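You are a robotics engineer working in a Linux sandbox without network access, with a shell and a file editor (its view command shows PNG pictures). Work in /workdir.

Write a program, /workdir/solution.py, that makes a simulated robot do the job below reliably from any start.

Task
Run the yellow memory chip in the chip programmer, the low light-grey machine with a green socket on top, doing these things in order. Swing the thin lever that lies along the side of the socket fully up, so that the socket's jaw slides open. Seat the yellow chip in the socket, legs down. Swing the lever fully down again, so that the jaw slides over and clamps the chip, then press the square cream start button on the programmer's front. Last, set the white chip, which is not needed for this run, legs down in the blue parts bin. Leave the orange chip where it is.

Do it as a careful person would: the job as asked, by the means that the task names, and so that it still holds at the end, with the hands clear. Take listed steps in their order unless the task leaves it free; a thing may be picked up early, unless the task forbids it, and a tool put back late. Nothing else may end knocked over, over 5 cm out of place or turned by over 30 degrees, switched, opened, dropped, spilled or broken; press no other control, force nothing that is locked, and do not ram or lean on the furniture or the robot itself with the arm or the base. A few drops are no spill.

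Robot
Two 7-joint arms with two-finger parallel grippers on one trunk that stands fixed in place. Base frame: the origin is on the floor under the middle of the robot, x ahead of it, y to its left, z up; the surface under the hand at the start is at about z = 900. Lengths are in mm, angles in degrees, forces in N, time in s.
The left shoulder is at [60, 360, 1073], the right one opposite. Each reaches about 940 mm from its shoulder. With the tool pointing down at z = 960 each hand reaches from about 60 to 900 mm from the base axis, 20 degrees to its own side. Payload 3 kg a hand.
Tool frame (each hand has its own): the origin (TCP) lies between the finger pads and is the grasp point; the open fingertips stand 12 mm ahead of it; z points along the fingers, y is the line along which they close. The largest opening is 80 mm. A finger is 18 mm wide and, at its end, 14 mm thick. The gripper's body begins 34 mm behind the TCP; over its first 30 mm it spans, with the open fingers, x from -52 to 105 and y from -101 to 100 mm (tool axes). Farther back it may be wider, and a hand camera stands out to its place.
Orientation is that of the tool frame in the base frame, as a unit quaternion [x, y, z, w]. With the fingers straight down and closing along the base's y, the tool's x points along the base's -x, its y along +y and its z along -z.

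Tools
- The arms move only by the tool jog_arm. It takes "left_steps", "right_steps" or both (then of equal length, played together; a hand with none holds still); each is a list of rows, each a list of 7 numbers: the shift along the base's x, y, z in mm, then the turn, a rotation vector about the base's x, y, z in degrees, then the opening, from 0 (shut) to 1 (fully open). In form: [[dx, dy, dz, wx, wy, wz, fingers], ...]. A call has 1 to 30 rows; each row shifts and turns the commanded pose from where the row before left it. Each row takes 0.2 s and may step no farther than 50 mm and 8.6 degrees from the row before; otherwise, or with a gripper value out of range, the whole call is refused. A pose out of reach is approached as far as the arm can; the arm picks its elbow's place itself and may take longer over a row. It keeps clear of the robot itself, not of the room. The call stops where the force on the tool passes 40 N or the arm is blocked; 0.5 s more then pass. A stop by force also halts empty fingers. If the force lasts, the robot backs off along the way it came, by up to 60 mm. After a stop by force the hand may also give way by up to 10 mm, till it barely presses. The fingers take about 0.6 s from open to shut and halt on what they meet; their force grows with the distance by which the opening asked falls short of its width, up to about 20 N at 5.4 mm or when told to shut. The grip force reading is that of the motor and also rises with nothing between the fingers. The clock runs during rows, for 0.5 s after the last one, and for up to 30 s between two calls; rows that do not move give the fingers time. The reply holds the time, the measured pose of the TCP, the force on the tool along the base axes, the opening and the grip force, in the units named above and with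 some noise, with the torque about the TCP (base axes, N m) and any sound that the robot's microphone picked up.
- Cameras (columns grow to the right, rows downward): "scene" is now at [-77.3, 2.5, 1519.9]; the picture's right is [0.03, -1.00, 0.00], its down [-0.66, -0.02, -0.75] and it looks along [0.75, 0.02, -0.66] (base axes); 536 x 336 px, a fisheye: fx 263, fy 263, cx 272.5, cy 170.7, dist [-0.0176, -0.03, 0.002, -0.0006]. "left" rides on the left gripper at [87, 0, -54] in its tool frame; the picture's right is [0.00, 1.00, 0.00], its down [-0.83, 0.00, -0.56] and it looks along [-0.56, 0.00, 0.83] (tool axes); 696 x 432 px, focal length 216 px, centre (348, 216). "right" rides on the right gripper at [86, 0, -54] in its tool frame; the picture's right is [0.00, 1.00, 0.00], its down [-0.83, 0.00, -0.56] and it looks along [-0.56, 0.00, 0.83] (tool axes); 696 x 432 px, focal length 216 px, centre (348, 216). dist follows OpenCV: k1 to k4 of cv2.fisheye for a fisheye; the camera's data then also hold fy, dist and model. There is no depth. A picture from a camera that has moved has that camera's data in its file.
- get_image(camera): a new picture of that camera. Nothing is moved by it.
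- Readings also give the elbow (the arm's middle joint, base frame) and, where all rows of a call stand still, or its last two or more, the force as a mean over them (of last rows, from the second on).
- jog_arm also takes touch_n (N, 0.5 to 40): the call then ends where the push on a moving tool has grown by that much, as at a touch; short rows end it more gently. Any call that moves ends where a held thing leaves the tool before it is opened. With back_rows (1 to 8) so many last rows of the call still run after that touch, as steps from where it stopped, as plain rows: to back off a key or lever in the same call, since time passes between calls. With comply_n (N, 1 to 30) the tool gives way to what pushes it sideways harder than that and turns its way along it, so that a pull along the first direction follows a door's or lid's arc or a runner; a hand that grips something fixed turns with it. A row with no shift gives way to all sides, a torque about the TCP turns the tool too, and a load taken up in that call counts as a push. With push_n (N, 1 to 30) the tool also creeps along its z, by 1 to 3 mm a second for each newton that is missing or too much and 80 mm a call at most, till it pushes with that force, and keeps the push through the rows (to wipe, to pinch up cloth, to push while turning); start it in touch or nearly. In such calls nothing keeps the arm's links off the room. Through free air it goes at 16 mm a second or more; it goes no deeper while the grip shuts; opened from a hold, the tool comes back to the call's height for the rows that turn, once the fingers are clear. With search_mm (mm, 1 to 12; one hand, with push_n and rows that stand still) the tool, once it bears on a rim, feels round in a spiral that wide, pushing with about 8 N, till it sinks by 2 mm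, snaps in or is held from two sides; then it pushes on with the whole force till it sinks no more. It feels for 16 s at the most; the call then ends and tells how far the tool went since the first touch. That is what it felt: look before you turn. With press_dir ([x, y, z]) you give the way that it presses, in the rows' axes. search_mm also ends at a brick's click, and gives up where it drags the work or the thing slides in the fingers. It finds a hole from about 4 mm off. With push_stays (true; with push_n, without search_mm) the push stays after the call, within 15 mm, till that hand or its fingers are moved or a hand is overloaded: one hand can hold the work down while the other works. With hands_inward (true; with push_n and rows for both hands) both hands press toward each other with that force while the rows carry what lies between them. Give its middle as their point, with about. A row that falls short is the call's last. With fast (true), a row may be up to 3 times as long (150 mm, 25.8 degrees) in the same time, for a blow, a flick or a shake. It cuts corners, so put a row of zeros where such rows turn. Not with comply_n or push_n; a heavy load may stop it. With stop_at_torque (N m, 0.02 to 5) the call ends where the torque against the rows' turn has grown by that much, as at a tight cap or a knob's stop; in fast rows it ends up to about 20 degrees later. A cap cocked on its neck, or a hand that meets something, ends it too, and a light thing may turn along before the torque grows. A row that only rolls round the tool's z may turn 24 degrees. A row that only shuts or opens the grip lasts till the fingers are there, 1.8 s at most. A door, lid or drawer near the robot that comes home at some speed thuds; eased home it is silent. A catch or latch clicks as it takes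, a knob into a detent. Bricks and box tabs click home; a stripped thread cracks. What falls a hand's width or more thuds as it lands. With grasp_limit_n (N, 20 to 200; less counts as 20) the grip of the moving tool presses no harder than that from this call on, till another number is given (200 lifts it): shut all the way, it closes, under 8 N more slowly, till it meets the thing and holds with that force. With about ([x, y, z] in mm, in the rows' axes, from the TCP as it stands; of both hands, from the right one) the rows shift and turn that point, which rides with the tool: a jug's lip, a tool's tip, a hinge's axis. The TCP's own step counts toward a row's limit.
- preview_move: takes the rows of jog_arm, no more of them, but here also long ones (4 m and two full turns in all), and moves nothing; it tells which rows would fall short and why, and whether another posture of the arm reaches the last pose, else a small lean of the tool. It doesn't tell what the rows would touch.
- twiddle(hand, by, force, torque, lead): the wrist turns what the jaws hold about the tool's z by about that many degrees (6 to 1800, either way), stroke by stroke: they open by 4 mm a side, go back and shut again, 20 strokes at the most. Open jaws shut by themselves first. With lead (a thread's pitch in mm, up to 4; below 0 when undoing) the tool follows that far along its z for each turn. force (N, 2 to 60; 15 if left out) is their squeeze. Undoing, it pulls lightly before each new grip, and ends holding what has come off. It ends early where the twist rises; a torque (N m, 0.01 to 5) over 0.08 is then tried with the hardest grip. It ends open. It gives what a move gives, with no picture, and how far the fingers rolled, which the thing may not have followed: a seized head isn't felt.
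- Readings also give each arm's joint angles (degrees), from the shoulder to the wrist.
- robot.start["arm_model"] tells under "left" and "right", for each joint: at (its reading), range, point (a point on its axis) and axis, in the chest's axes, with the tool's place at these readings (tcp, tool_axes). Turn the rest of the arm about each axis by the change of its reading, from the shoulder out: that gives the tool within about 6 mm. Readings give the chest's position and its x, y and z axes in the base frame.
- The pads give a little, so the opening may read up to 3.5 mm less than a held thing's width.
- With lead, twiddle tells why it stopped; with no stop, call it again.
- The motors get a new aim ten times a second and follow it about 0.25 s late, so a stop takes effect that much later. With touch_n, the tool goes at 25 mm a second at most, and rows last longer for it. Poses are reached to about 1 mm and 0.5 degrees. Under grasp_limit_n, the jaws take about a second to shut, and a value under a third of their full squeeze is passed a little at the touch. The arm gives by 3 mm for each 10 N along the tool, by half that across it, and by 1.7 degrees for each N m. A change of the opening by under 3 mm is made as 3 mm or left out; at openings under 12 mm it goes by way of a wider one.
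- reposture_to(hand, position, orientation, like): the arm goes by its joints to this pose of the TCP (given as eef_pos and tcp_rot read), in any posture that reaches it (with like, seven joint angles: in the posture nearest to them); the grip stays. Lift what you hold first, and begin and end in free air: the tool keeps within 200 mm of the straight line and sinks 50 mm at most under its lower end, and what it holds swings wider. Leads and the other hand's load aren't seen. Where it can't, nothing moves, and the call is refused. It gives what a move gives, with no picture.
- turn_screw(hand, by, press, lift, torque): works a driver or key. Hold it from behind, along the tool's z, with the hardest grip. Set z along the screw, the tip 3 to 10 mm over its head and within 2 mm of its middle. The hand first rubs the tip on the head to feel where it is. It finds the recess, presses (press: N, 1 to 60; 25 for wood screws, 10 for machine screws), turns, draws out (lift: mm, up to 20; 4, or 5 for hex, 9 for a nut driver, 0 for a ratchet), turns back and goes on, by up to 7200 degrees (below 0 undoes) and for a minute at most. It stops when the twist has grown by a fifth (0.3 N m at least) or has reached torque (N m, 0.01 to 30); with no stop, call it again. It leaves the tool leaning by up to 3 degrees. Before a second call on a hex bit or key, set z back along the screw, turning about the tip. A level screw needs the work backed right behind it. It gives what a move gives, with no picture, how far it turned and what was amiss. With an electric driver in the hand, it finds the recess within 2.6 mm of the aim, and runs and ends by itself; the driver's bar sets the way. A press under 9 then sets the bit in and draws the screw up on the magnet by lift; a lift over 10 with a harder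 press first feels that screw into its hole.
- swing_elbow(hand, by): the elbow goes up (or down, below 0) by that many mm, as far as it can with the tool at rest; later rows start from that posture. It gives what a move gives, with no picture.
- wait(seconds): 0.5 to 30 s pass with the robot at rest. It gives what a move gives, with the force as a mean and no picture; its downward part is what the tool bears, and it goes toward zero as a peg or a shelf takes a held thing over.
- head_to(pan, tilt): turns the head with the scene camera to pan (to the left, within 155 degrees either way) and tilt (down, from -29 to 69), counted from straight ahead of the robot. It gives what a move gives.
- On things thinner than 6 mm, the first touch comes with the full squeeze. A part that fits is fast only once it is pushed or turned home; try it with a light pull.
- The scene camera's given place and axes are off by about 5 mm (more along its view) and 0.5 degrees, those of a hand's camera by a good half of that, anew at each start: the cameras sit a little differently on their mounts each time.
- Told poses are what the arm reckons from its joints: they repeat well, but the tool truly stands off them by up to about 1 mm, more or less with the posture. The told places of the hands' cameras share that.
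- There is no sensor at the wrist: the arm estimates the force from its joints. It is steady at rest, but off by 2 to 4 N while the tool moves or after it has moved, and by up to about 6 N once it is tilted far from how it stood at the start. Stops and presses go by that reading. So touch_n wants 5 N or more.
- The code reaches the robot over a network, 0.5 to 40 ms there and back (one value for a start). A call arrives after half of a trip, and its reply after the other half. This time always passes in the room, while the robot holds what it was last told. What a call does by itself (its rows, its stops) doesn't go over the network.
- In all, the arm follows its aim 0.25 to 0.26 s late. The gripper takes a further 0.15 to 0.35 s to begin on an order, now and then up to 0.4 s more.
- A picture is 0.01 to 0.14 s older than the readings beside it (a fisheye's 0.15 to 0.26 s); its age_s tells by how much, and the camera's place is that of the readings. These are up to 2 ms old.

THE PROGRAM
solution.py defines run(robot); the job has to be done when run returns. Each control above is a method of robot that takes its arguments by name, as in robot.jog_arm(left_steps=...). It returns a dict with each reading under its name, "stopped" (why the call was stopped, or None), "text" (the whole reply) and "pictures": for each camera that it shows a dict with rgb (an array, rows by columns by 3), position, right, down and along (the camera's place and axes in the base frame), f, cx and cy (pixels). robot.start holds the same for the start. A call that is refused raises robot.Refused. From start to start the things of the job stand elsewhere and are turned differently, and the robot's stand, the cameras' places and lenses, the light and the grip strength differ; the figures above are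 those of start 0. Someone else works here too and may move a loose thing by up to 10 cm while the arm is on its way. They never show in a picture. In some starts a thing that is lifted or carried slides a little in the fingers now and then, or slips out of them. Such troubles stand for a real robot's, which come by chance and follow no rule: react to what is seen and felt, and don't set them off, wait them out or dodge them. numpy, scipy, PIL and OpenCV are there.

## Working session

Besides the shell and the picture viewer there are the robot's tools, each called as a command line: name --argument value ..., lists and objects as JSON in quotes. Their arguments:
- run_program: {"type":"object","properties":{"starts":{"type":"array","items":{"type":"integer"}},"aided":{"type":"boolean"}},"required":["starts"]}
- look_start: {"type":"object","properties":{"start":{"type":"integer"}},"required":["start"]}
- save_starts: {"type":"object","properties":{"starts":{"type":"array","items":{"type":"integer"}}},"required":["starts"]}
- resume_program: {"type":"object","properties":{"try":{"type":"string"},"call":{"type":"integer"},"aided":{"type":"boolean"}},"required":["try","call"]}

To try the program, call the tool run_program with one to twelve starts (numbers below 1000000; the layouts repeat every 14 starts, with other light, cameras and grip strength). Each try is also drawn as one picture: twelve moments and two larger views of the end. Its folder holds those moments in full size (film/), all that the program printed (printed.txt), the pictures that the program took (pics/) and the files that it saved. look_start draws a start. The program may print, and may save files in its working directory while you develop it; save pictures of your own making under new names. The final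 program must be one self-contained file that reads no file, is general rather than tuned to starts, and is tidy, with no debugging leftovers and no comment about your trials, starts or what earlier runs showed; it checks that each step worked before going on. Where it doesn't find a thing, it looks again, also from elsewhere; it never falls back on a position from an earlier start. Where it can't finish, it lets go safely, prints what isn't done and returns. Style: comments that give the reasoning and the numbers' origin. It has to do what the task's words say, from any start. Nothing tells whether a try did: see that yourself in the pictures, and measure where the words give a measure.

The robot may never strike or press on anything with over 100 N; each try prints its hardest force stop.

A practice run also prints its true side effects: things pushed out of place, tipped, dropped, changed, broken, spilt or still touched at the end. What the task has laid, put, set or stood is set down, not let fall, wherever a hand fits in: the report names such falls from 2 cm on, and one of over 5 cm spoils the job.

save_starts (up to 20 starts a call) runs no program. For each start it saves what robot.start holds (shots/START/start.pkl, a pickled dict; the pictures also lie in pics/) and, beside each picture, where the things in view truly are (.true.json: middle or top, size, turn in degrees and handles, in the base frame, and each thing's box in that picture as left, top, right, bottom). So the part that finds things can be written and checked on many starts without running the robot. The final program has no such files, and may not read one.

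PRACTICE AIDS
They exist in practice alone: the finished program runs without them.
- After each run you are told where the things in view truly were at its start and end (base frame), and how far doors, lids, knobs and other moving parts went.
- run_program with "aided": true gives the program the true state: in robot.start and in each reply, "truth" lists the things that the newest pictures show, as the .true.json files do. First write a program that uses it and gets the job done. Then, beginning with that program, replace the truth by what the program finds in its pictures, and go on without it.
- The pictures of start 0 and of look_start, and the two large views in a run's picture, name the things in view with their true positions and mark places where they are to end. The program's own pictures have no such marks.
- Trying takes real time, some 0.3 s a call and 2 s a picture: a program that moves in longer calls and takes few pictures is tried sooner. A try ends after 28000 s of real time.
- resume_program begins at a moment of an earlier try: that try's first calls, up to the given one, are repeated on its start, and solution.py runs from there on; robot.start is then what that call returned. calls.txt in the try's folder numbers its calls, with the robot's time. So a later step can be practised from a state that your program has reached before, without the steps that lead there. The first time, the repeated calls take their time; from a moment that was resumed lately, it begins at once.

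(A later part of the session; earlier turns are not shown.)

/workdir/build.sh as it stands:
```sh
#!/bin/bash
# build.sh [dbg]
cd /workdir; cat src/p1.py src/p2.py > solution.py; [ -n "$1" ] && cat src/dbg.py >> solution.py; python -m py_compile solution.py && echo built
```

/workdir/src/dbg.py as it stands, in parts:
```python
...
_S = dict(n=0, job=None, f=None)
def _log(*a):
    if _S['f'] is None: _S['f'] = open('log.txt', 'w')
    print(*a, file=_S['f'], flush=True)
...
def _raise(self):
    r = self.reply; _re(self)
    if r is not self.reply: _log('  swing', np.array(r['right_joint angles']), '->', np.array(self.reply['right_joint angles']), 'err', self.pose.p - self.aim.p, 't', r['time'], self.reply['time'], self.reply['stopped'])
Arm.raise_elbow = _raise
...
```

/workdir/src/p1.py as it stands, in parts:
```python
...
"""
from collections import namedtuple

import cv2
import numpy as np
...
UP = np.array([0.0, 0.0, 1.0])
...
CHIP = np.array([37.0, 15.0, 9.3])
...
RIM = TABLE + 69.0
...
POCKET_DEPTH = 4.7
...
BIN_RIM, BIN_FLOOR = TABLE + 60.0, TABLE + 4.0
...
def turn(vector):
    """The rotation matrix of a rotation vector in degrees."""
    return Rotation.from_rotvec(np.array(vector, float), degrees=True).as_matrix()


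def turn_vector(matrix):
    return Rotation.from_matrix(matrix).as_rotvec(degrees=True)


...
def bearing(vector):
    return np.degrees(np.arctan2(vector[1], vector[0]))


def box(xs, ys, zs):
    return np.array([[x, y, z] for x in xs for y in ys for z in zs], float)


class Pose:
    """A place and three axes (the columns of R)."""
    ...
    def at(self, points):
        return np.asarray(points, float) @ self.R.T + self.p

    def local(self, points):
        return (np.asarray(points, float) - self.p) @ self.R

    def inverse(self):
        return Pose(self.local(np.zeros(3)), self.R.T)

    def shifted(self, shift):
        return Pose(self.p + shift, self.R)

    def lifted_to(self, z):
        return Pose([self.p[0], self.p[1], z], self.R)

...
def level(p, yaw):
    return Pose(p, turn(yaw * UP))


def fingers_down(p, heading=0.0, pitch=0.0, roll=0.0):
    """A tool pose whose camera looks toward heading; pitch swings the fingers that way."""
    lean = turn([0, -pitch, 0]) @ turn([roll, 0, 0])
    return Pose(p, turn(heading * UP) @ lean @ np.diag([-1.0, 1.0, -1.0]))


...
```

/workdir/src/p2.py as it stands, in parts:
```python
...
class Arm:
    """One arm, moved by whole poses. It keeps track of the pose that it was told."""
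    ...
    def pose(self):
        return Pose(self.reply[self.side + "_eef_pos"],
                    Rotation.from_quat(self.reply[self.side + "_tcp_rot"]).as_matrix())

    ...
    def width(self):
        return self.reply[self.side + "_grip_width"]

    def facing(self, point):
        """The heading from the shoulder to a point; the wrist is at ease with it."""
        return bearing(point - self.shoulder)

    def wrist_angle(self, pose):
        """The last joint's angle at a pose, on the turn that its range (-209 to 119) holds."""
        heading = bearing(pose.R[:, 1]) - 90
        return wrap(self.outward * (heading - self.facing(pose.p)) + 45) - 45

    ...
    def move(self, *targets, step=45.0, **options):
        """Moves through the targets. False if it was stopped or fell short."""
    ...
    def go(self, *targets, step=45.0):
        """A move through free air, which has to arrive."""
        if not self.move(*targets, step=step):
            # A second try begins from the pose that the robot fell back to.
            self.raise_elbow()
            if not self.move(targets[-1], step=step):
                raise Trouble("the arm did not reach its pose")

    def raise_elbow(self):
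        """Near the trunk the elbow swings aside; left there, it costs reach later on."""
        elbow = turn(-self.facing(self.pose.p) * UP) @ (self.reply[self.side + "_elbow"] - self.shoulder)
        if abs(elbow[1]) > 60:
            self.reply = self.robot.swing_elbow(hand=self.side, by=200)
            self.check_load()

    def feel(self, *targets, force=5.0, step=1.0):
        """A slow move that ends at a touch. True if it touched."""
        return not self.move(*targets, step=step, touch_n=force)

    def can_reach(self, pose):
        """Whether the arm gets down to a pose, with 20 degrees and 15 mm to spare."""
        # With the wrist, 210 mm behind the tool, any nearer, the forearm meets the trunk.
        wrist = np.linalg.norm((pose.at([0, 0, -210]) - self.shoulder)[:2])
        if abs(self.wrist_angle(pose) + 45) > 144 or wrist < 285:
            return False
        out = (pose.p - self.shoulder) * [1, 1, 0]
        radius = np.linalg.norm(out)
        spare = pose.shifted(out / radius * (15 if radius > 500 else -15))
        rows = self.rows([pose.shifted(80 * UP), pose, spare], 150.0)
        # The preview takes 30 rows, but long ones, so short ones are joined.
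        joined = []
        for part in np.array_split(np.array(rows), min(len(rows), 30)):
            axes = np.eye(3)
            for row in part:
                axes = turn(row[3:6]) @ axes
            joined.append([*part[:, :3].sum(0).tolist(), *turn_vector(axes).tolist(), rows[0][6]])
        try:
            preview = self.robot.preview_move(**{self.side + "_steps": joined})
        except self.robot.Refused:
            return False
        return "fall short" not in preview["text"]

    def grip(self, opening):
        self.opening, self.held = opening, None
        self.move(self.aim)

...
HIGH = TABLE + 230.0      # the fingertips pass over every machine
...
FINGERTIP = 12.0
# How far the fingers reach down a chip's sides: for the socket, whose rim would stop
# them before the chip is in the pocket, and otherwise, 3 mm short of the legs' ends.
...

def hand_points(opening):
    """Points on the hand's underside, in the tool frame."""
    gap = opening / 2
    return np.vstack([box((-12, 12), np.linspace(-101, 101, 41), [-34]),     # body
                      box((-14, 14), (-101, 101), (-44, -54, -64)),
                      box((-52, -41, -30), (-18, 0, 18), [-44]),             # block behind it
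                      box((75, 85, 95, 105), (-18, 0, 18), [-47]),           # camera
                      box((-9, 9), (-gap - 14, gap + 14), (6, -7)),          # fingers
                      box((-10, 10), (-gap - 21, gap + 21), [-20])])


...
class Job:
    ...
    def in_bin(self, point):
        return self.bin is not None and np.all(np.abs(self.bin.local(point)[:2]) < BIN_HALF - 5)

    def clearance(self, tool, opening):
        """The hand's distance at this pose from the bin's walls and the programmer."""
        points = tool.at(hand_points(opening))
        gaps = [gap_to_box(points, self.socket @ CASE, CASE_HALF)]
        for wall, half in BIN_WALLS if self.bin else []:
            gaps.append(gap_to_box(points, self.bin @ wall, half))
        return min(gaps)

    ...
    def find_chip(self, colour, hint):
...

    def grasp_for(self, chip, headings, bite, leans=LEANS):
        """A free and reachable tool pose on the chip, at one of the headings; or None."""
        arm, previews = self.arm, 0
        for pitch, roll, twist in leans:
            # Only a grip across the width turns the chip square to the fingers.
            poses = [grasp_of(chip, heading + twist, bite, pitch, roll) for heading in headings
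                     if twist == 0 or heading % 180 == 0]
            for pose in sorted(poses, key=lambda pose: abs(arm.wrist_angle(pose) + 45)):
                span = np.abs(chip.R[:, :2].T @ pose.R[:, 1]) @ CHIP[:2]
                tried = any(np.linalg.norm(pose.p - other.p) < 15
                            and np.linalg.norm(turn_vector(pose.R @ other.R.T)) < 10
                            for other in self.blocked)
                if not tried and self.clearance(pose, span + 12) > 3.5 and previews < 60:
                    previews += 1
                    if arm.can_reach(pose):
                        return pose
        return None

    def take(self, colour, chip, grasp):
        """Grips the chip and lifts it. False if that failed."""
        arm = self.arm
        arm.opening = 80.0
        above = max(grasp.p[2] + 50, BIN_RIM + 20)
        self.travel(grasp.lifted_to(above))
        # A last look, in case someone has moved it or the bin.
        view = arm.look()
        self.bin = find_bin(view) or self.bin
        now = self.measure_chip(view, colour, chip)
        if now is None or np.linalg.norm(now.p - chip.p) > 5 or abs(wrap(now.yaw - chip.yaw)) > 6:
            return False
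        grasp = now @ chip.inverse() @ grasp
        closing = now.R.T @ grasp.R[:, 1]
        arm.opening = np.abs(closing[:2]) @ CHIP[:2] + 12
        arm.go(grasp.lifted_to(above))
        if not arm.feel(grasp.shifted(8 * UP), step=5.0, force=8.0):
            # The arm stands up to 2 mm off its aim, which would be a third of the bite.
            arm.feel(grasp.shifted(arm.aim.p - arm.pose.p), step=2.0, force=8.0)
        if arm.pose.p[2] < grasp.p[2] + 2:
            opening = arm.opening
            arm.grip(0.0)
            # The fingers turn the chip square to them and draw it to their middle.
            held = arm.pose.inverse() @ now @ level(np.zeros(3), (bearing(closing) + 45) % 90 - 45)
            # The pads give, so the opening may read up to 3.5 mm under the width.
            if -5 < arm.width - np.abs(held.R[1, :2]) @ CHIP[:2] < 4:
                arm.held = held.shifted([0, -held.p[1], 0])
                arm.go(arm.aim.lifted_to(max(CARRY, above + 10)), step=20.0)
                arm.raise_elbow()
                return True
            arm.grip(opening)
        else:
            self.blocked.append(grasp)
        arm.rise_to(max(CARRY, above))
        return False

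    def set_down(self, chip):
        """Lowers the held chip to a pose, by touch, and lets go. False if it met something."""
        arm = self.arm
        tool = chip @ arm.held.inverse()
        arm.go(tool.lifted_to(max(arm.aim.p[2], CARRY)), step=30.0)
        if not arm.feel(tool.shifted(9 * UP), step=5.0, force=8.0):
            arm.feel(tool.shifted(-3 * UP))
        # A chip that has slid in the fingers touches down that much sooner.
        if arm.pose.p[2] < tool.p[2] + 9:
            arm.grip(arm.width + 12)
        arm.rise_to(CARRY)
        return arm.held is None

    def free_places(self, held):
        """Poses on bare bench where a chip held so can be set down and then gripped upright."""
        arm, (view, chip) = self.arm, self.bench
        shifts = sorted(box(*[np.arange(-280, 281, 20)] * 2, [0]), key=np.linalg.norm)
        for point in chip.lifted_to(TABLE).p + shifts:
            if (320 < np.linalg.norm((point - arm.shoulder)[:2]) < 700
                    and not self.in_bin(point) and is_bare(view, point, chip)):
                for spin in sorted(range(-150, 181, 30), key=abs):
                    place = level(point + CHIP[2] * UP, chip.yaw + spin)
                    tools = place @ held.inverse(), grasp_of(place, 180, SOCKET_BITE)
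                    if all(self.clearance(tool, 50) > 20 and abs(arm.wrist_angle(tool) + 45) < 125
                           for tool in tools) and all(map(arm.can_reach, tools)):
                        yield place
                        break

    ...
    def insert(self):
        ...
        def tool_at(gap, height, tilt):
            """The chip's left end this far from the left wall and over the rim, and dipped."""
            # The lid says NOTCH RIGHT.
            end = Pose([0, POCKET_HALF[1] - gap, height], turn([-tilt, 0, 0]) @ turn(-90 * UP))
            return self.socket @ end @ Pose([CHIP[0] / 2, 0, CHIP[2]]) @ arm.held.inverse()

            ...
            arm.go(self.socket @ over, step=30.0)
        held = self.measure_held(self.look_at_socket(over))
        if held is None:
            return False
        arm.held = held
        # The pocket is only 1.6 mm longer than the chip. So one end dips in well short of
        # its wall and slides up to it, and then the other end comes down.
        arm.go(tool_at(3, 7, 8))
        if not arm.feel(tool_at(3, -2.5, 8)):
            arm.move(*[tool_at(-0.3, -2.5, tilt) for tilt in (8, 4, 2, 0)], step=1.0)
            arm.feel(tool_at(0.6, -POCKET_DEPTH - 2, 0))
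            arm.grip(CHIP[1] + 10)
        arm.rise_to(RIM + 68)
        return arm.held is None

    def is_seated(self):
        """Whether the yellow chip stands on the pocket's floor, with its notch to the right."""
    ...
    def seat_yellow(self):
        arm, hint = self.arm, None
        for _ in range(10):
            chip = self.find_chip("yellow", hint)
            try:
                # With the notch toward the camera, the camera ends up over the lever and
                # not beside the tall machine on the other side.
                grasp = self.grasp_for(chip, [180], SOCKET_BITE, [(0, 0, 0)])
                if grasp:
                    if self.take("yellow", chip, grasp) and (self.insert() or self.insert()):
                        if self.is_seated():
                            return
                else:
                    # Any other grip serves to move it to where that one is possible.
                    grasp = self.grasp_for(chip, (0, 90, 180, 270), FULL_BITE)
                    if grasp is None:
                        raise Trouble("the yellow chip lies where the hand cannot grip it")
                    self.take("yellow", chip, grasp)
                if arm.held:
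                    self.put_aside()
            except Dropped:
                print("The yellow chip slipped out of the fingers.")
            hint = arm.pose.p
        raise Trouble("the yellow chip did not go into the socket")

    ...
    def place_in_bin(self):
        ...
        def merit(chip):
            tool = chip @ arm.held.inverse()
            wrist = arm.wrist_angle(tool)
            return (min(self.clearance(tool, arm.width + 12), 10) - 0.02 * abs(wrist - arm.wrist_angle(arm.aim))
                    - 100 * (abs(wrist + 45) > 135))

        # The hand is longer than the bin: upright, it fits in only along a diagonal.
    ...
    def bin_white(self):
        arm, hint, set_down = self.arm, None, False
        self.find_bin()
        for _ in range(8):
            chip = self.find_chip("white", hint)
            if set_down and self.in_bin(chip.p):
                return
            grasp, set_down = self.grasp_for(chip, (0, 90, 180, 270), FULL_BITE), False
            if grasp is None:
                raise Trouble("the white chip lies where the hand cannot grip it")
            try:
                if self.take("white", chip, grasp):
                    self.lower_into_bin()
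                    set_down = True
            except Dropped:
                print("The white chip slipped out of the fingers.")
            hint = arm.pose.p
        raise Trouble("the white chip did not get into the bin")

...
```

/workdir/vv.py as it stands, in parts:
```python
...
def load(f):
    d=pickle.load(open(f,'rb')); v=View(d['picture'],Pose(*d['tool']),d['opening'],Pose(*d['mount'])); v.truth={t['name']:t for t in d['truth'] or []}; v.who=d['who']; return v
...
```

```bash
cd /workdir && python - <<'E'
s=open('src/p2.py').read()
a=s.index('# How far the fingers reach down'); b=s.index('def hand_points')
s=s[:a]+'''# How far the fingers reach down a chip's sides. A deep bite keeps a chip that slides a
# little: it ends 1.5 mm over the floor, or for the socket, whose rim stops the fingers,
# where the legs still get 3.3 mm into the pocket.
FULL_BITE, SOCKET_BITE = 7.8, 6.0
SPARE_OPENING = 12.0

# Pitch, roll and twist of the hand on a chip, the plainest first. A pitch brings a far or
# near chip into reach, a roll lifts one end of the hand's body over an obstacle, and a
# twist turns it away from one. Beyond these pitches the camera or the body meets the bench.
LEANS = sorted(box((0, 8, -8, 16, -16, 24, -24, -32, -40), (0, 5, -5, 8, -8), range(-24, 25, 6)),
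               key=lambda lean: np.abs(lean) @ [1, 5, 1.5])


def span_of(chip, tool):
    """The chip's extent along the line on which the fingers close."""
    return np.abs(chip.R[:, :2].T @ tool.R[:, 1]) @ CHIP[:2]


def grasp_of(chip, heading, bite, pitch=0, roll=0):
    """The tool's pose on a chip; at heading 0 or 180 it closes across the chip's width."""
    tool = chip @ fingers_down(np.zeros(3), heading, pitch, roll)
    # It is the lowest corner of the open fingers, 18 by 15 mm each, that goes bite deep.
    outside = (span_of(chip, tool) + SPARE_OPENING) / 2 + 15
    corners = chip.local(tool.at(box((-9, 9), (-outside, outside), [0])))
    return tool.shifted(-(bite + corners[:, 2].min()) * chip.R[:, 2]) @ Pose([0, 0, -FINGERTIP])


'''+s[b:]
s=s.replace('''        """A slow move that ends at a touch. True if it touched."""
        return not self.move(*targets, step=step, touch_n=force)
''','''        """A slow move that ends at a touch. True if it touched."""
        return not self.move(*targets, step=step, touch_n=force)

    def led(self, target):
        """The aim that brings the tool to a near target: friction leaves it up to 2.5 mm behind."""
        return target.shifted(self.aim.p - self.pose.p)
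''')
a=s.index('    def grasp_for'); b=s.index('    def take(')
s=s[:a]+'''    def grasp_for(self, chip, headings, bite, leans=LEANS):
        """A free and reachable tool pose on the chip, at one of the headings; or None."""
        arm = self.arm

        def is_free(tool):
            tried = any(np.linalg.norm(tool.p - other.p) < 15
                        and np.linalg.norm(turn_vector(tool.R @ other.R.T)) < 10
                        for other in self.blocked)
            # Both pads have to come down the chip's sides, also those of a leaning hand.
            half = span_of(chip, tool) / 2
            tips = chip.local(tool.at(box((-5, 5), (-half, half), [FINGERTIP])))[:, 2]
            return (not tried and tips.reshape(2, 2).min(0).max() < -2.5 and arm.is_easy(tool)
                    and self.clearance(tool, 2 * half + SPARE_OPENING) > 3)

        def options():
            for pitch, roll, twist in leans:
                # Only a grip across the width turns the chip square to the fingers.
                tools = [grasp_of(chip, heading + twist, bite, pitch, roll)
                         for heading in headings if twist == 0 or heading % 180 == 0]
                yield from sorted(tools, key=lambda tool: abs(arm.wrist_angle(tool) + 45))

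        return next(filter(arm.can_reach, islice(filter(is_free, options()), 80)), None)

'''+s[b:]
s=s.replace('''    def can_reach(self, pose):
        """Whether the arm gets down to a pose, with 20 degrees and 15 mm to spare."""
        # With the wrist, 210 mm behind the tool, any nearer, the forearm meets the trunk.
        wrist = np.linalg.norm((pose.at([0, 0, -210]) - self.shoulder)[:2])
        if abs(self.wrist_angle(pose) + 45) > 144 or wrist < 285:
            return False
''','''    def is_easy(self, pose, spare=20):
        """Whether a pose leaves the last joint spare degrees, and the arm room at the trunk."""
        wrist = np.linalg.norm((pose.at([0, 0, -210]) - self.shoulder)[:2])
        return abs(self.wrist_angle(pose) + 45) < 164 - spare and wrist > 285

    def can_reach(self, pose):
        """Whether the arm gets down to a pose, and 15 mm beyond toward its nearer limit."""
''')
s=s.replace('''        closing = now.R.T @ grasp.R[:, 1]
        arm.opening = np.abs(closing[:2]) @ CHIP[:2] + 12
''','''        arm.opening = span_of(now, grasp) + SPARE_OPENING
''')
s=s.replace('''            # The arm stands up to 2 mm off its aim, which would be a third of the bite.
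            arm.feel(grasp.shifted(arm.aim.p - arm.pose.p), step=2.0, force=8.0)
        if arm.pose.p[2] < grasp.p[2] + 2:
            opening = arm.opening
            arm.grip(0.0)
            # The fingers turn the chip square to them and draw it to their middle.
            held = arm.pose.inverse() @ now @ level(np.zeros(3), (bearing(closing) + 45) % 90 - 45)
            # The pads give, so the opening may read up to 3.5 mm under the width.
            if -5 < arm.width - np.abs(held.R[1, :2]) @ CHIP[:2] < 4:
                arm.held = held.shifted([0, -held.p[1], 0])
''','''            arm.feel(arm.led(grasp), step=2.0, force=8.0)
        if arm.pose.p[2] < grasp.p[2] + 3:
            opening = arm.opening
            arm.grip(0.0)
            # The fingers turn the chip square to them and draw it to their middle.
            now = now @ level(np.zeros(3), (bearing(now.R.T @ grasp.R[:, 1]) + 45) % 90 - 45)
            # The pads give, so the opening may read up to 3.5 mm under the width.
            if -5 < arm.width - span_of(now, grasp) < 4:
                held = arm.pose.inverse() @ now
                arm.held = held.shifted([0, -held.p[1], 0])
''')
s=s.replace("arm.grip(arm.width + 12)","arm.grip(arm.width + SPARE_OPENING)")
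s=s.replace('''                    if all(self.clearance(tool, 50) > 20 and abs(arm.wrist_angle(tool) + 45) < 125
                           for tool in tools) and all(map(arm.can_reach, tools)):''','''                    if all(self.clearance(tool, 50) > 20 and arm.is_easy(tool, 40)
                           for tool in tools) and all(map(arm.can_reach, tools)):''')
s=s.replace('''        if not arm.feel(tool_at(3, -2.5, 8)):
            arm.move(*[tool_at(-0.3, -2.5, tilt) for tilt in (8, 4, 2, 0)], step=1.0)
            arm.feel(tool_at(0.6, -POCKET_DEPTH - 2, 0))
            arm.grip(CHIP[1] + 10)
''','''        if not any(arm.feel(arm.led(tool_at(3, height, 8))) for height in (1.5, -2.5)):
            arm.move(arm.led(tool_at(-0.2, -2.5, 8)), step=1.0)
            arm.move(*[arm.led(tool_at(0.2, -2.5, tilt)) for tilt in (6, 4, 2, 0)], step=1.0)
            arm.feel(tool_at(0.6, -POCKET_DEPTH - 2, 0).shifted(arm.aim.p - tool_at(0.2, -2.5, 0).p))
            legs = (arm.pose @ held).at(-CHIP[2] * UP)
            if self.socket.local(legs)[2] < -1.5:
                arm.grip(CHIP[1] + 10)
''')
s=s.replace('''            arm.feel(tool_at(0.6, -POCKET_DEPTH - 2, 0).shifted(arm.aim.p - tool_at(0.2, -2.5, 0).p))
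''','''            arm.feel(arm.aim.shifted(-POCKET_DEPTH * UP))
''')
s=s.replace('''            chip = self.find_chip("yellow", hint)
            try:
''','''            chip = self.find_chip("yellow", hint)
            if np.linalg.norm(chip.p - self.socket.p) < 10 and self.is_seated():
                return
            try:
''')
s=s.replace('''            wrist = arm.wrist_angle(tool)
            return (min(self.clearance(tool, arm.width + 12), 10) - 0.02 * abs(wrist - arm.wrist_angle(arm.aim))
                    - 100 * (abs(wrist + 45) > 135))
''','''            room = min(self.clearance(tool, arm.width + SPARE_OPENING), 10)
            detour = abs(arm.wrist_angle(tool) - arm.wrist_angle(arm.aim))
            return arm.is_easy(tool, 30), room - 0.01 * detour
''')
s=s.replace('''            grasp, set_down = self.grasp_for(chip, (0, 90, 180, 270), FULL_BITE), False
            if grasp is None:
''','''            grasp, set_down = self.grasp_for(chip, (0, 90, 180, 270), FULL_BITE), False
            if grasp is None and self.in_bin(chip.p):
                print("The white chip stands where it fell, in the bin; the hand does not fit there.")
                return
            if grasp is None:
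''')
open('src/p2.py','w').write(s)
s=open('src/p1.py').read()
s=s.replace("from collections import namedtuple\n","from collections import namedtuple\nfrom itertools import islice\n")
open('src/p1.py','w').write(s)
E
cat > t9.py <<'E'
# offline: which grasps does the geometry allow?
import sys,pickle,time,json
exec(open('src/p1.py').read()+open('src/p2.py').read())
np.set_printoptions(precision=1,suppress=True,linewidth=200)
class Rb:
    start=pickle.load(open('shots/0/start.pkl','rb'))
Arm.view=lambda s,p:None
Arm.can_reach=lambda s,p: np.linalg.norm((p.at([0,0,-210])-s.shoulder)[:2])<800
J=Job(Rb()); J.socket=level([743,-671,RIM],-45)
def desc(chip,g):
    if g is None: return None
    l=chip.inverse()@g; return 'head %.0f pitch %.0f roll %.0f'%(bearing(l.R[:,1])-90,np.degrees(np.arcsin(-l.R[2,0])),np.degrees(np.arcsin(l.R[2,1])))
L={10:([311,-298,79],[622,-14,-45],[514,-272,41]),11:([313,-296,-140],[622,-14,-45],[463,-314,56]),4:([354,-283,-135],[651,37,8],[595,-139,-88]),6:([354,-288,96],[671,31,147],[619,-123,-149]),3:([354,-283,-135],[658,21,-45],[617,-164,-126])}
for k,(y,w,b) in L.items():
    J.bin=level([*b[:2],BIN_RIM],b[2])
    for c in (y,w):
        chip=level([*c[:2],909.3],c[2]); print(k,c,desc(chip,J.grasp_for(chip,(0,90,180,270),FULL_BITE)))
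rng=np.random.default_rng(0)
J.bin=level([550,-180,BIN_RIM],20)
for name,sd in (('bin centre',8),('bin wide',25)):
    ok=0;t=time.time()
    for i in range(40):
        chip=J.bin@level([*np.clip(rng.normal(0,sd,2),-50,50),913.3-BIN_RIM],rng.uniform(0,360)); ok+=J.grasp_for(chip,(0,90,180,270),FULL_BITE) is not None
    print(name,ok/40,(time.time()-t)/40)
for d in (20,30,45,60,80,110):
    ok=0
    for i in range(20):
        chip=J.bin@level([rng.uniform(-80,80),74+d,909.3-BIN_RIM],rng.uniform(0,360)); ok+=J.grasp_for(chip,(0,90,180,270),FULL_BITE) is not None
    ok2=0
    for i in range(20):
        chip=J.socket@level([-77-d,rng.uniform(-50,50),909.3-RIM],rng.uniform(0,360)); ok2+=J.grasp_for(chip,(0,90,180,270),FULL_BITE) is not None
    print('beside bin / before case',d,ok/20,ok2/20)
for r in (180,200,230,260):
    ok=0
    for i in range(20):
        chip=level([60+r,-380,909.3],rng.uniform(0,360)); ok+=J.grasp_for(chip,(0,90,180,270),FULL_BITE) is not None
    print('near',r,ok/20)
E
python t9.py
```

```text
10 [311, -298, 79] head -90 pitch -8 roll 0
10 [622, -14, -45] head 90 pitch -0 roll 0
11 [313, -296, -140] None
11 [622, -14, -45] head 90 pitch -0 roll 0
4 [354, -283, -135] head -180 pitch -0 roll 0
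4 [651, 37, 8] head 90 pitch -8 roll 0
6 [354, -288, 96] head 0 pitch -0 roll 0
6 [671, 31, 147] head -90 pitch -8 roll 0
3 [354, -283, -135] head -180 pitch -0 roll 0
3 [658, 21, -45] head 0 pitch 8 roll 0
bin centre 0.25 0.10135395526885986
bin wide 0.275 0.1030142843723297
beside bin / before case 20 0.65 0.7
beside bin / before case 30 1.0 0.95
beside bin / before case 45 1.0 1.0
beside bin / before case 60 1.0 1.0
beside bin / before case 80 1.0 1.0
beside bin / before case 110 1.0 1.0
near 180 1.0
near 200 1.0
near 230 1.0
near 260 1.0
```

```bash
cd /workdir && cat > src/t_near.py <<'E'

def run(robot):
    _S.update(n=0, job=None, f=None)
    job = Job(robot); arm = job.arm
    job.left.go(fingers_down(job.left.shoulder + [480, -20, HIGH + 70]))
    arm.opening = 30.0
    def home(h):
        arm.go(arm.aim.lifted_to(1040)); arm.raise_elbow()
        arm.go(fingers_down([380, -330, 1040], 0)); arm.raise_elbow()
        arm.go(fingers_down([380, -330, 1040], h))
    for r, h in ((261, -50), (261, 130), (240, -50), (220, -50)):
        p = arm.shoulder + r * turn(10 * UP)[:, 0]
        for like in (None, [-30, -60, 62, 165, 45, 80], [50, -45, -45, 165, -45, 80], [-60, -70, 80, 160, 70, 90], [80, -60, -70, 160, -70, 90]):
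            try:
                home(h)
                top = fingers_down([p[0], p[1], 1000], h)
                arm.move(top)
                if like:
                    j7 = arm.wrist_angle(top) - 0.6 * like[2]
                    arm.reply = robot.reposture_to(hand='right', position=top.p.tolist(), orientation=Rotation.from_matrix(top.R).as_quat().tolist(), like=like + [j7]); arm.aim = top
                j0 = np.array(arm.reply['right_joint angles'])
                pv = robot.preview_move(right_steps=[[0, 0, -86, 0, 0, 0, 0.4]])['text']
                ok = arm.move(top.lifted_to(914), step=10.0)
                _log('RES', r, h, j0.round(), '->', np.array(arm.reply['right_joint angles']).round(), ok, arm.pose.p[2], 'PV', 'fall short' in pv, pv[:260].replace('\n', ' ') if not like else '')
            except Exception as e:
                _log('RES', r, h, like, 'EXC', str(e)[:150])
E
cat src/p1.py src/p2.py src/dbg.py src/t_near.py > solution.py
```

```text
(no output)
```

run_program --starts '[0]' --aided true

```text
start 0: the program ran to its end; ended at 262 s after 159 calls; force stops 0; side effects: none; picture: runs/014_start0/film.png
truly, at the start (base frame, mm): boot memory chip middle [363.0, -279.0, 905.0], turned -100.0 degrees; chip socket top [743.0, -671.0, 964.0], turned -135.0 degrees; chip programmer start button middle [645.0, -664.0, 933.0], slid to -0.0 (shut 0.0, open 3.0); blank memory chip middle [658.0, 21.0, 905.0], turned -45.0 degrees; parts bin top [577.0, -169.0, 904.0], turned 12.0 degrees; rechargeable cell middle [261.0, -692.0, 907.0], turned -135.0 degrees; air nozzle middle [343.0, -746.0, 913.0], turned -135.0 degrees; rechargeable cell middle [288.0, -718.0, 907.0], turned -135.0 degrees; test memory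 chip middle [619.0, -343.0, 905.0], turned -135.0 degrees; cell charger start button middle [525.0, -806.0, 933.0], slid to -0.0 (shut 0.0, open 3.0); air nozzle middle [308.0, -781.0, 913.0], turned -135.0 degrees; chip eraser start button middle [755.0, -463.0, 933.0], slid to -0.0 (shut 0.0, open 3.0); socket jaw middle [749.0, -678.0, 967.0], slid to 4.3 (shut 0.0, open 4.0); cell charger middle [605.0, -816.0, 934.0], turned -45.0 degrees; resistor substrate middle [795.0, -251.0, 909.0], turned -135.0 degrees
truly, at the end (base frame, mm): boot memory chip middle [363.0, -279.0, 905.0], turned -100.0 degrees; blank memory chip middle [658.0, 21.0, 905.0], turned -45.0 degrees; parts bin top [577.0, -169.0, 904.0], turned 12.0 degrees; test memory chip middle [619.0, -343.0, 905.0], turned -135.0 degrees; rechargeable cell middle [261.0, -692.0, 907.0], turned -135.0 degrees; rechargeable cell middle [288.0, -718.0, 907.0], turned -135.0 degrees; air nozzle middle [343.0, -746.0, 913.0], turned -135.0 degrees
truly, parts that move: chip programmer start button slides from 0 (shut) to 3 (open) mm: -0 at the start, -0 to -0 on the way, -0 at the end; cell charger start button slides from 0 (shut) to 3 (open) mm: -0 at the start, -0 to -0 on the way, -0 at the end; chip eraser start button slides from 0 (shut) to 3 (open) mm: -0 at the start, -0 to -0 on the way, -0 at the end; socket jaw slides from 0 (shut) to 4 (open) mm: 4.3 at the start, 4.3 to 4.3 on the way, 4.3 at the end
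```

```bash
cd /workdir && grep RES runs/014_start0/log.txt | sed -E 's/ +/ /g; s/\. / /g' | cut -c1-400
```

```text
RES 261 -50 [-10 -55 23 172 21 62 43.] -> [-42 -73 71 174 69 75 14.] True 913.1 PV False every row is in reach
RES 261 -50 [-40 -76 51 169 50 83 19.] -> [-42 -72 71 174 69 74 15.] True 913.2 PV False 
RES 261 -50 [ 40 -59 -33 171 -31 67 85.] -> [-42 -72 71 174 69 74 15.] True 913.4 PV False 
RES 261 -50 [-43 -79 53 168 52 86 16.] -> [-41 -72 71 174 69 74 15.] True 913.6 PV False 
RES 261 -50 [ 62 -78 -52 168 -51 85 103.] -> [-41 -72 71 174 69 74 15.] True 913.4 PV False 
RES 261 130 [ 42 -60 -35 171 -33 68 -94.] -> [ -42 -72 71 174 69 74 -165.] True 913.1 PV False every row is in reach
RES 261 130 [ -41 -77 52 168 50 84 -162.] -> [ -42 -72 71 174 69 74 -165.] True 913.2 PV False 
RES 261 130 [ 39 -59 -32 171 -30 66 -96.] -> [ -42 -72 71 174 69 74 -165.] True 913.0 PV False 
RES 261 130 [ -42 -78 53 168 51 85 -163.] -> [ -42 -72 71 174 69 74 -166.] True 913.2 PV False 
RES 261 130 [ 62 -78 -52 168 -51 85 -78.] -> [ -42 -72 71 174 69 74 -165.] True 913.6 PV False 
RES 240 -50 [-25 -70 39 173 38 75 29.] -> [-46 -97 67 174 68 99 10.] False 952.6 PV True right hand would fall short: row 1 (row 1: the arm would meet the robot's body; short by 39.0 mm and 0.0 degrees; no clear posture reaches the last pose from here; it does with the tool turned by [-10.0, 11.0, 0.0] degrees about the base axes)
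RES 240 -50 [-32 -75 45 172 44 81 23.] -> [-46 -97 67 174 68 99 10.] False 953.1 PV True 
RES 240 -50 [ 41 -68 -35 174 -34 72 87.] -> [ 63 -90 -62 174 -62 92 107.] False 961.4 PV True 
RES 240 -50 [-42 -86 52 171 52 91 15.] -> [-46 -97 67 174 68 99 10.] False 952.9 PV True 
RES 240 -50 [ 58 -80 -49 171 -48 86 101.] -> [ 63 -90 -62 174 -62 92 107.] False 961.4 PV True 
RES 220 -50 [-37 -88 48 174 49 92 17.] -> [-46 -99 58 174 59 102 10.] False 982.0 PV True right hand would fall short: row 1 (row 1: joint 2, 4 at its end (1 is at the shoulder); short by 69.0 mm and 0.0 degrees; no clear posture reaches the last pose from here; it does with the tool turned by [-10.0, 11.0, 0.0] degrees about the base axes)
RES 220 -50 [-38 -88 49 174 49 92 17.] -> [-45 -99 58 174 59 102 10.] False 982.1 PV True 
RES 220 -50 [50, -45, -45, 165, -45, 80] EXC it found no way there; nothing moved
RES 220 -50 [-38 -88 49 174 49 93 17.] -> [-45 -99 58 174 59 102 10.] False 982.1 PV True 
RES 220 -50 [80, -60, -70, 160, -70, 90] EXC it found no way there; nothing moved
```

```bash
cd /workdir && python - <<'E'
s=open('src/p2.py').read()
a=s.index('# Pitch, roll and twist'); b=s.index('def span_of')
s=s[:a]+'''# Pitch, roll and twist of the hand on a chip. A pitch brings a far or near chip into reach,
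# a roll lifts one end of the hand's body over an obstacle, and a twist turns it away from
# one. Beyond these pitches the camera or the body meets the bench.
LEANS = box((-40, -32, -24, -16, -8, -4, 0, 4, 8, 16, 24), (-8, -5, -3, 0, 3, 5, 8), range(-24, 25, 6))
UPRIGHT = [(0, 0, 0)]


'''+s[b:]
a=s.index('    def is_easy'); b=s.index('        # The preview takes 30 rows')
s=s[:a]+'''    def strain(self, pose):
        """0 where the arm has room to spare at a pose, 1 or more where it has none."""
        # The folded elbow stops the wrist, 210 mm behind the tool, 258 mm from the shoulder.
        wrist = np.linalg.norm((pose.at([0, 0, -210]) - self.shoulder)[:2])
        return max(0, (300 - wrist) / 42, (abs(self.wrist_angle(pose) + 45) - 115) / 30)

    def can_reach(self, pose):
        """Whether the arm gets down to a pose, and 15 mm farther out."""
        farther = pose.shifted(15 * turn(self.facing(pose.p) * UP)[:, 0])
        rows = self.rows([pose.shifted(80 * UP), pose, farther], 150.0)
'''+s[b:]
a=s.index('    def grasp_for'); b=s.index('    def take(')
s=s[:a]+'''    def grasp_for(self, chip, headings, bite, leans=LEANS):
        """The plainest free and reachable tool pose on the chip at one of the headings, or None."""
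        arm, options = self.arm, []
        for (pitch, roll, twist), heading in product(leans, headings):
            # Only a grip across the width turns the chip square to the fingers.
            if twist and heading % 180:
                continue
            tool = grasp_of(chip, heading + twist, bite, pitch, roll)
            span, strain = span_of(chip, tool), arm.strain(tool)
            # The higher pad of a leaning hand comes less far down the chip's side.
            pads = chip.local(tool.at(box((-5, 5), (-span / 2, span / 2), [FINGERTIP])))
            depth = -pads[:, 2].reshape(2, 2).min(0).max()
            tried = any(np.linalg.norm(tool.p - other.p) < 15
                        and np.linalg.norm(turn_vector(tool.R @ other.R.T)) < 6
                        for other in self.blocked)
            if depth > 2.5 and strain < 1 and not tried:
                room = min(self.clearance(tool, span + SPARE_OPENING), 8)
                if room > 2:
                    cost = 0.3 * abs(pitch) + abs(twist) - 5 * depth - 4 * room + 40 * strain
                    options.append((cost, tool))
        options.sort(key=lambda option: option[0])
        return next((tool for _, tool in options[:80] if arm.can_reach(tool)), None)

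'''+s[b:]
s=s.replace("arm.is_easy(tool, 40)","arm.strain(tool) == 0")
s=s.replace("return arm.is_easy(tool, 30), room - 0.01 * detour","return room - 10 * arm.strain(tool) - 0.01 * detour")
s=s.replace("SOCKET_BITE, [(0, 0, 0)])","SOCKET_BITE, UPRIGHT)")
open('src/p2.py','w').write(s)
s=open('src/p1.py').read()
s=s.replace("import islice","import product")
open('src/p1.py','w').write(s)
E
python t9.py
```

```text
10 [311, -298, 79] head -90 pitch -16 roll 0
10 [622, -14, -45] head 90 pitch -0 roll 0
11 [313, -296, -140] head 90 pitch -0 roll 0
11 [622, -14, -45] head 90 pitch -0 roll 0
4 [354, -283, -135] head 90 pitch -0 roll 0
4 [651, 37, 8] head 90 pitch -8 roll 0
6 [354, -288, 96] head 0 pitch -0 roll 0
6 [671, 31, 147] head -90 pitch -8 roll 0
3 [354, -283, -135] head 90 pitch -0 roll 0
3 [658, 21, -45] head 90 pitch -8 roll 0
bin centre 0.625 0.24976174235343934
bin wide 0.55 0.24534093141555785
beside bin / before case 20 0.7 0.8
beside bin / before case 30 1.0 1.0
beside bin / before case 45 1.0 1.0
beside bin / before case 60 1.0 1.0
beside bin / before case 80 1.0 1.0
beside bin / before case 110 1.0 1.0
near 180 1.0
near 200 1.0
near 230 1.0
near 260 1.0
```

```bash
cd /workdir && ./build.sh dbg
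```

```text
built
```

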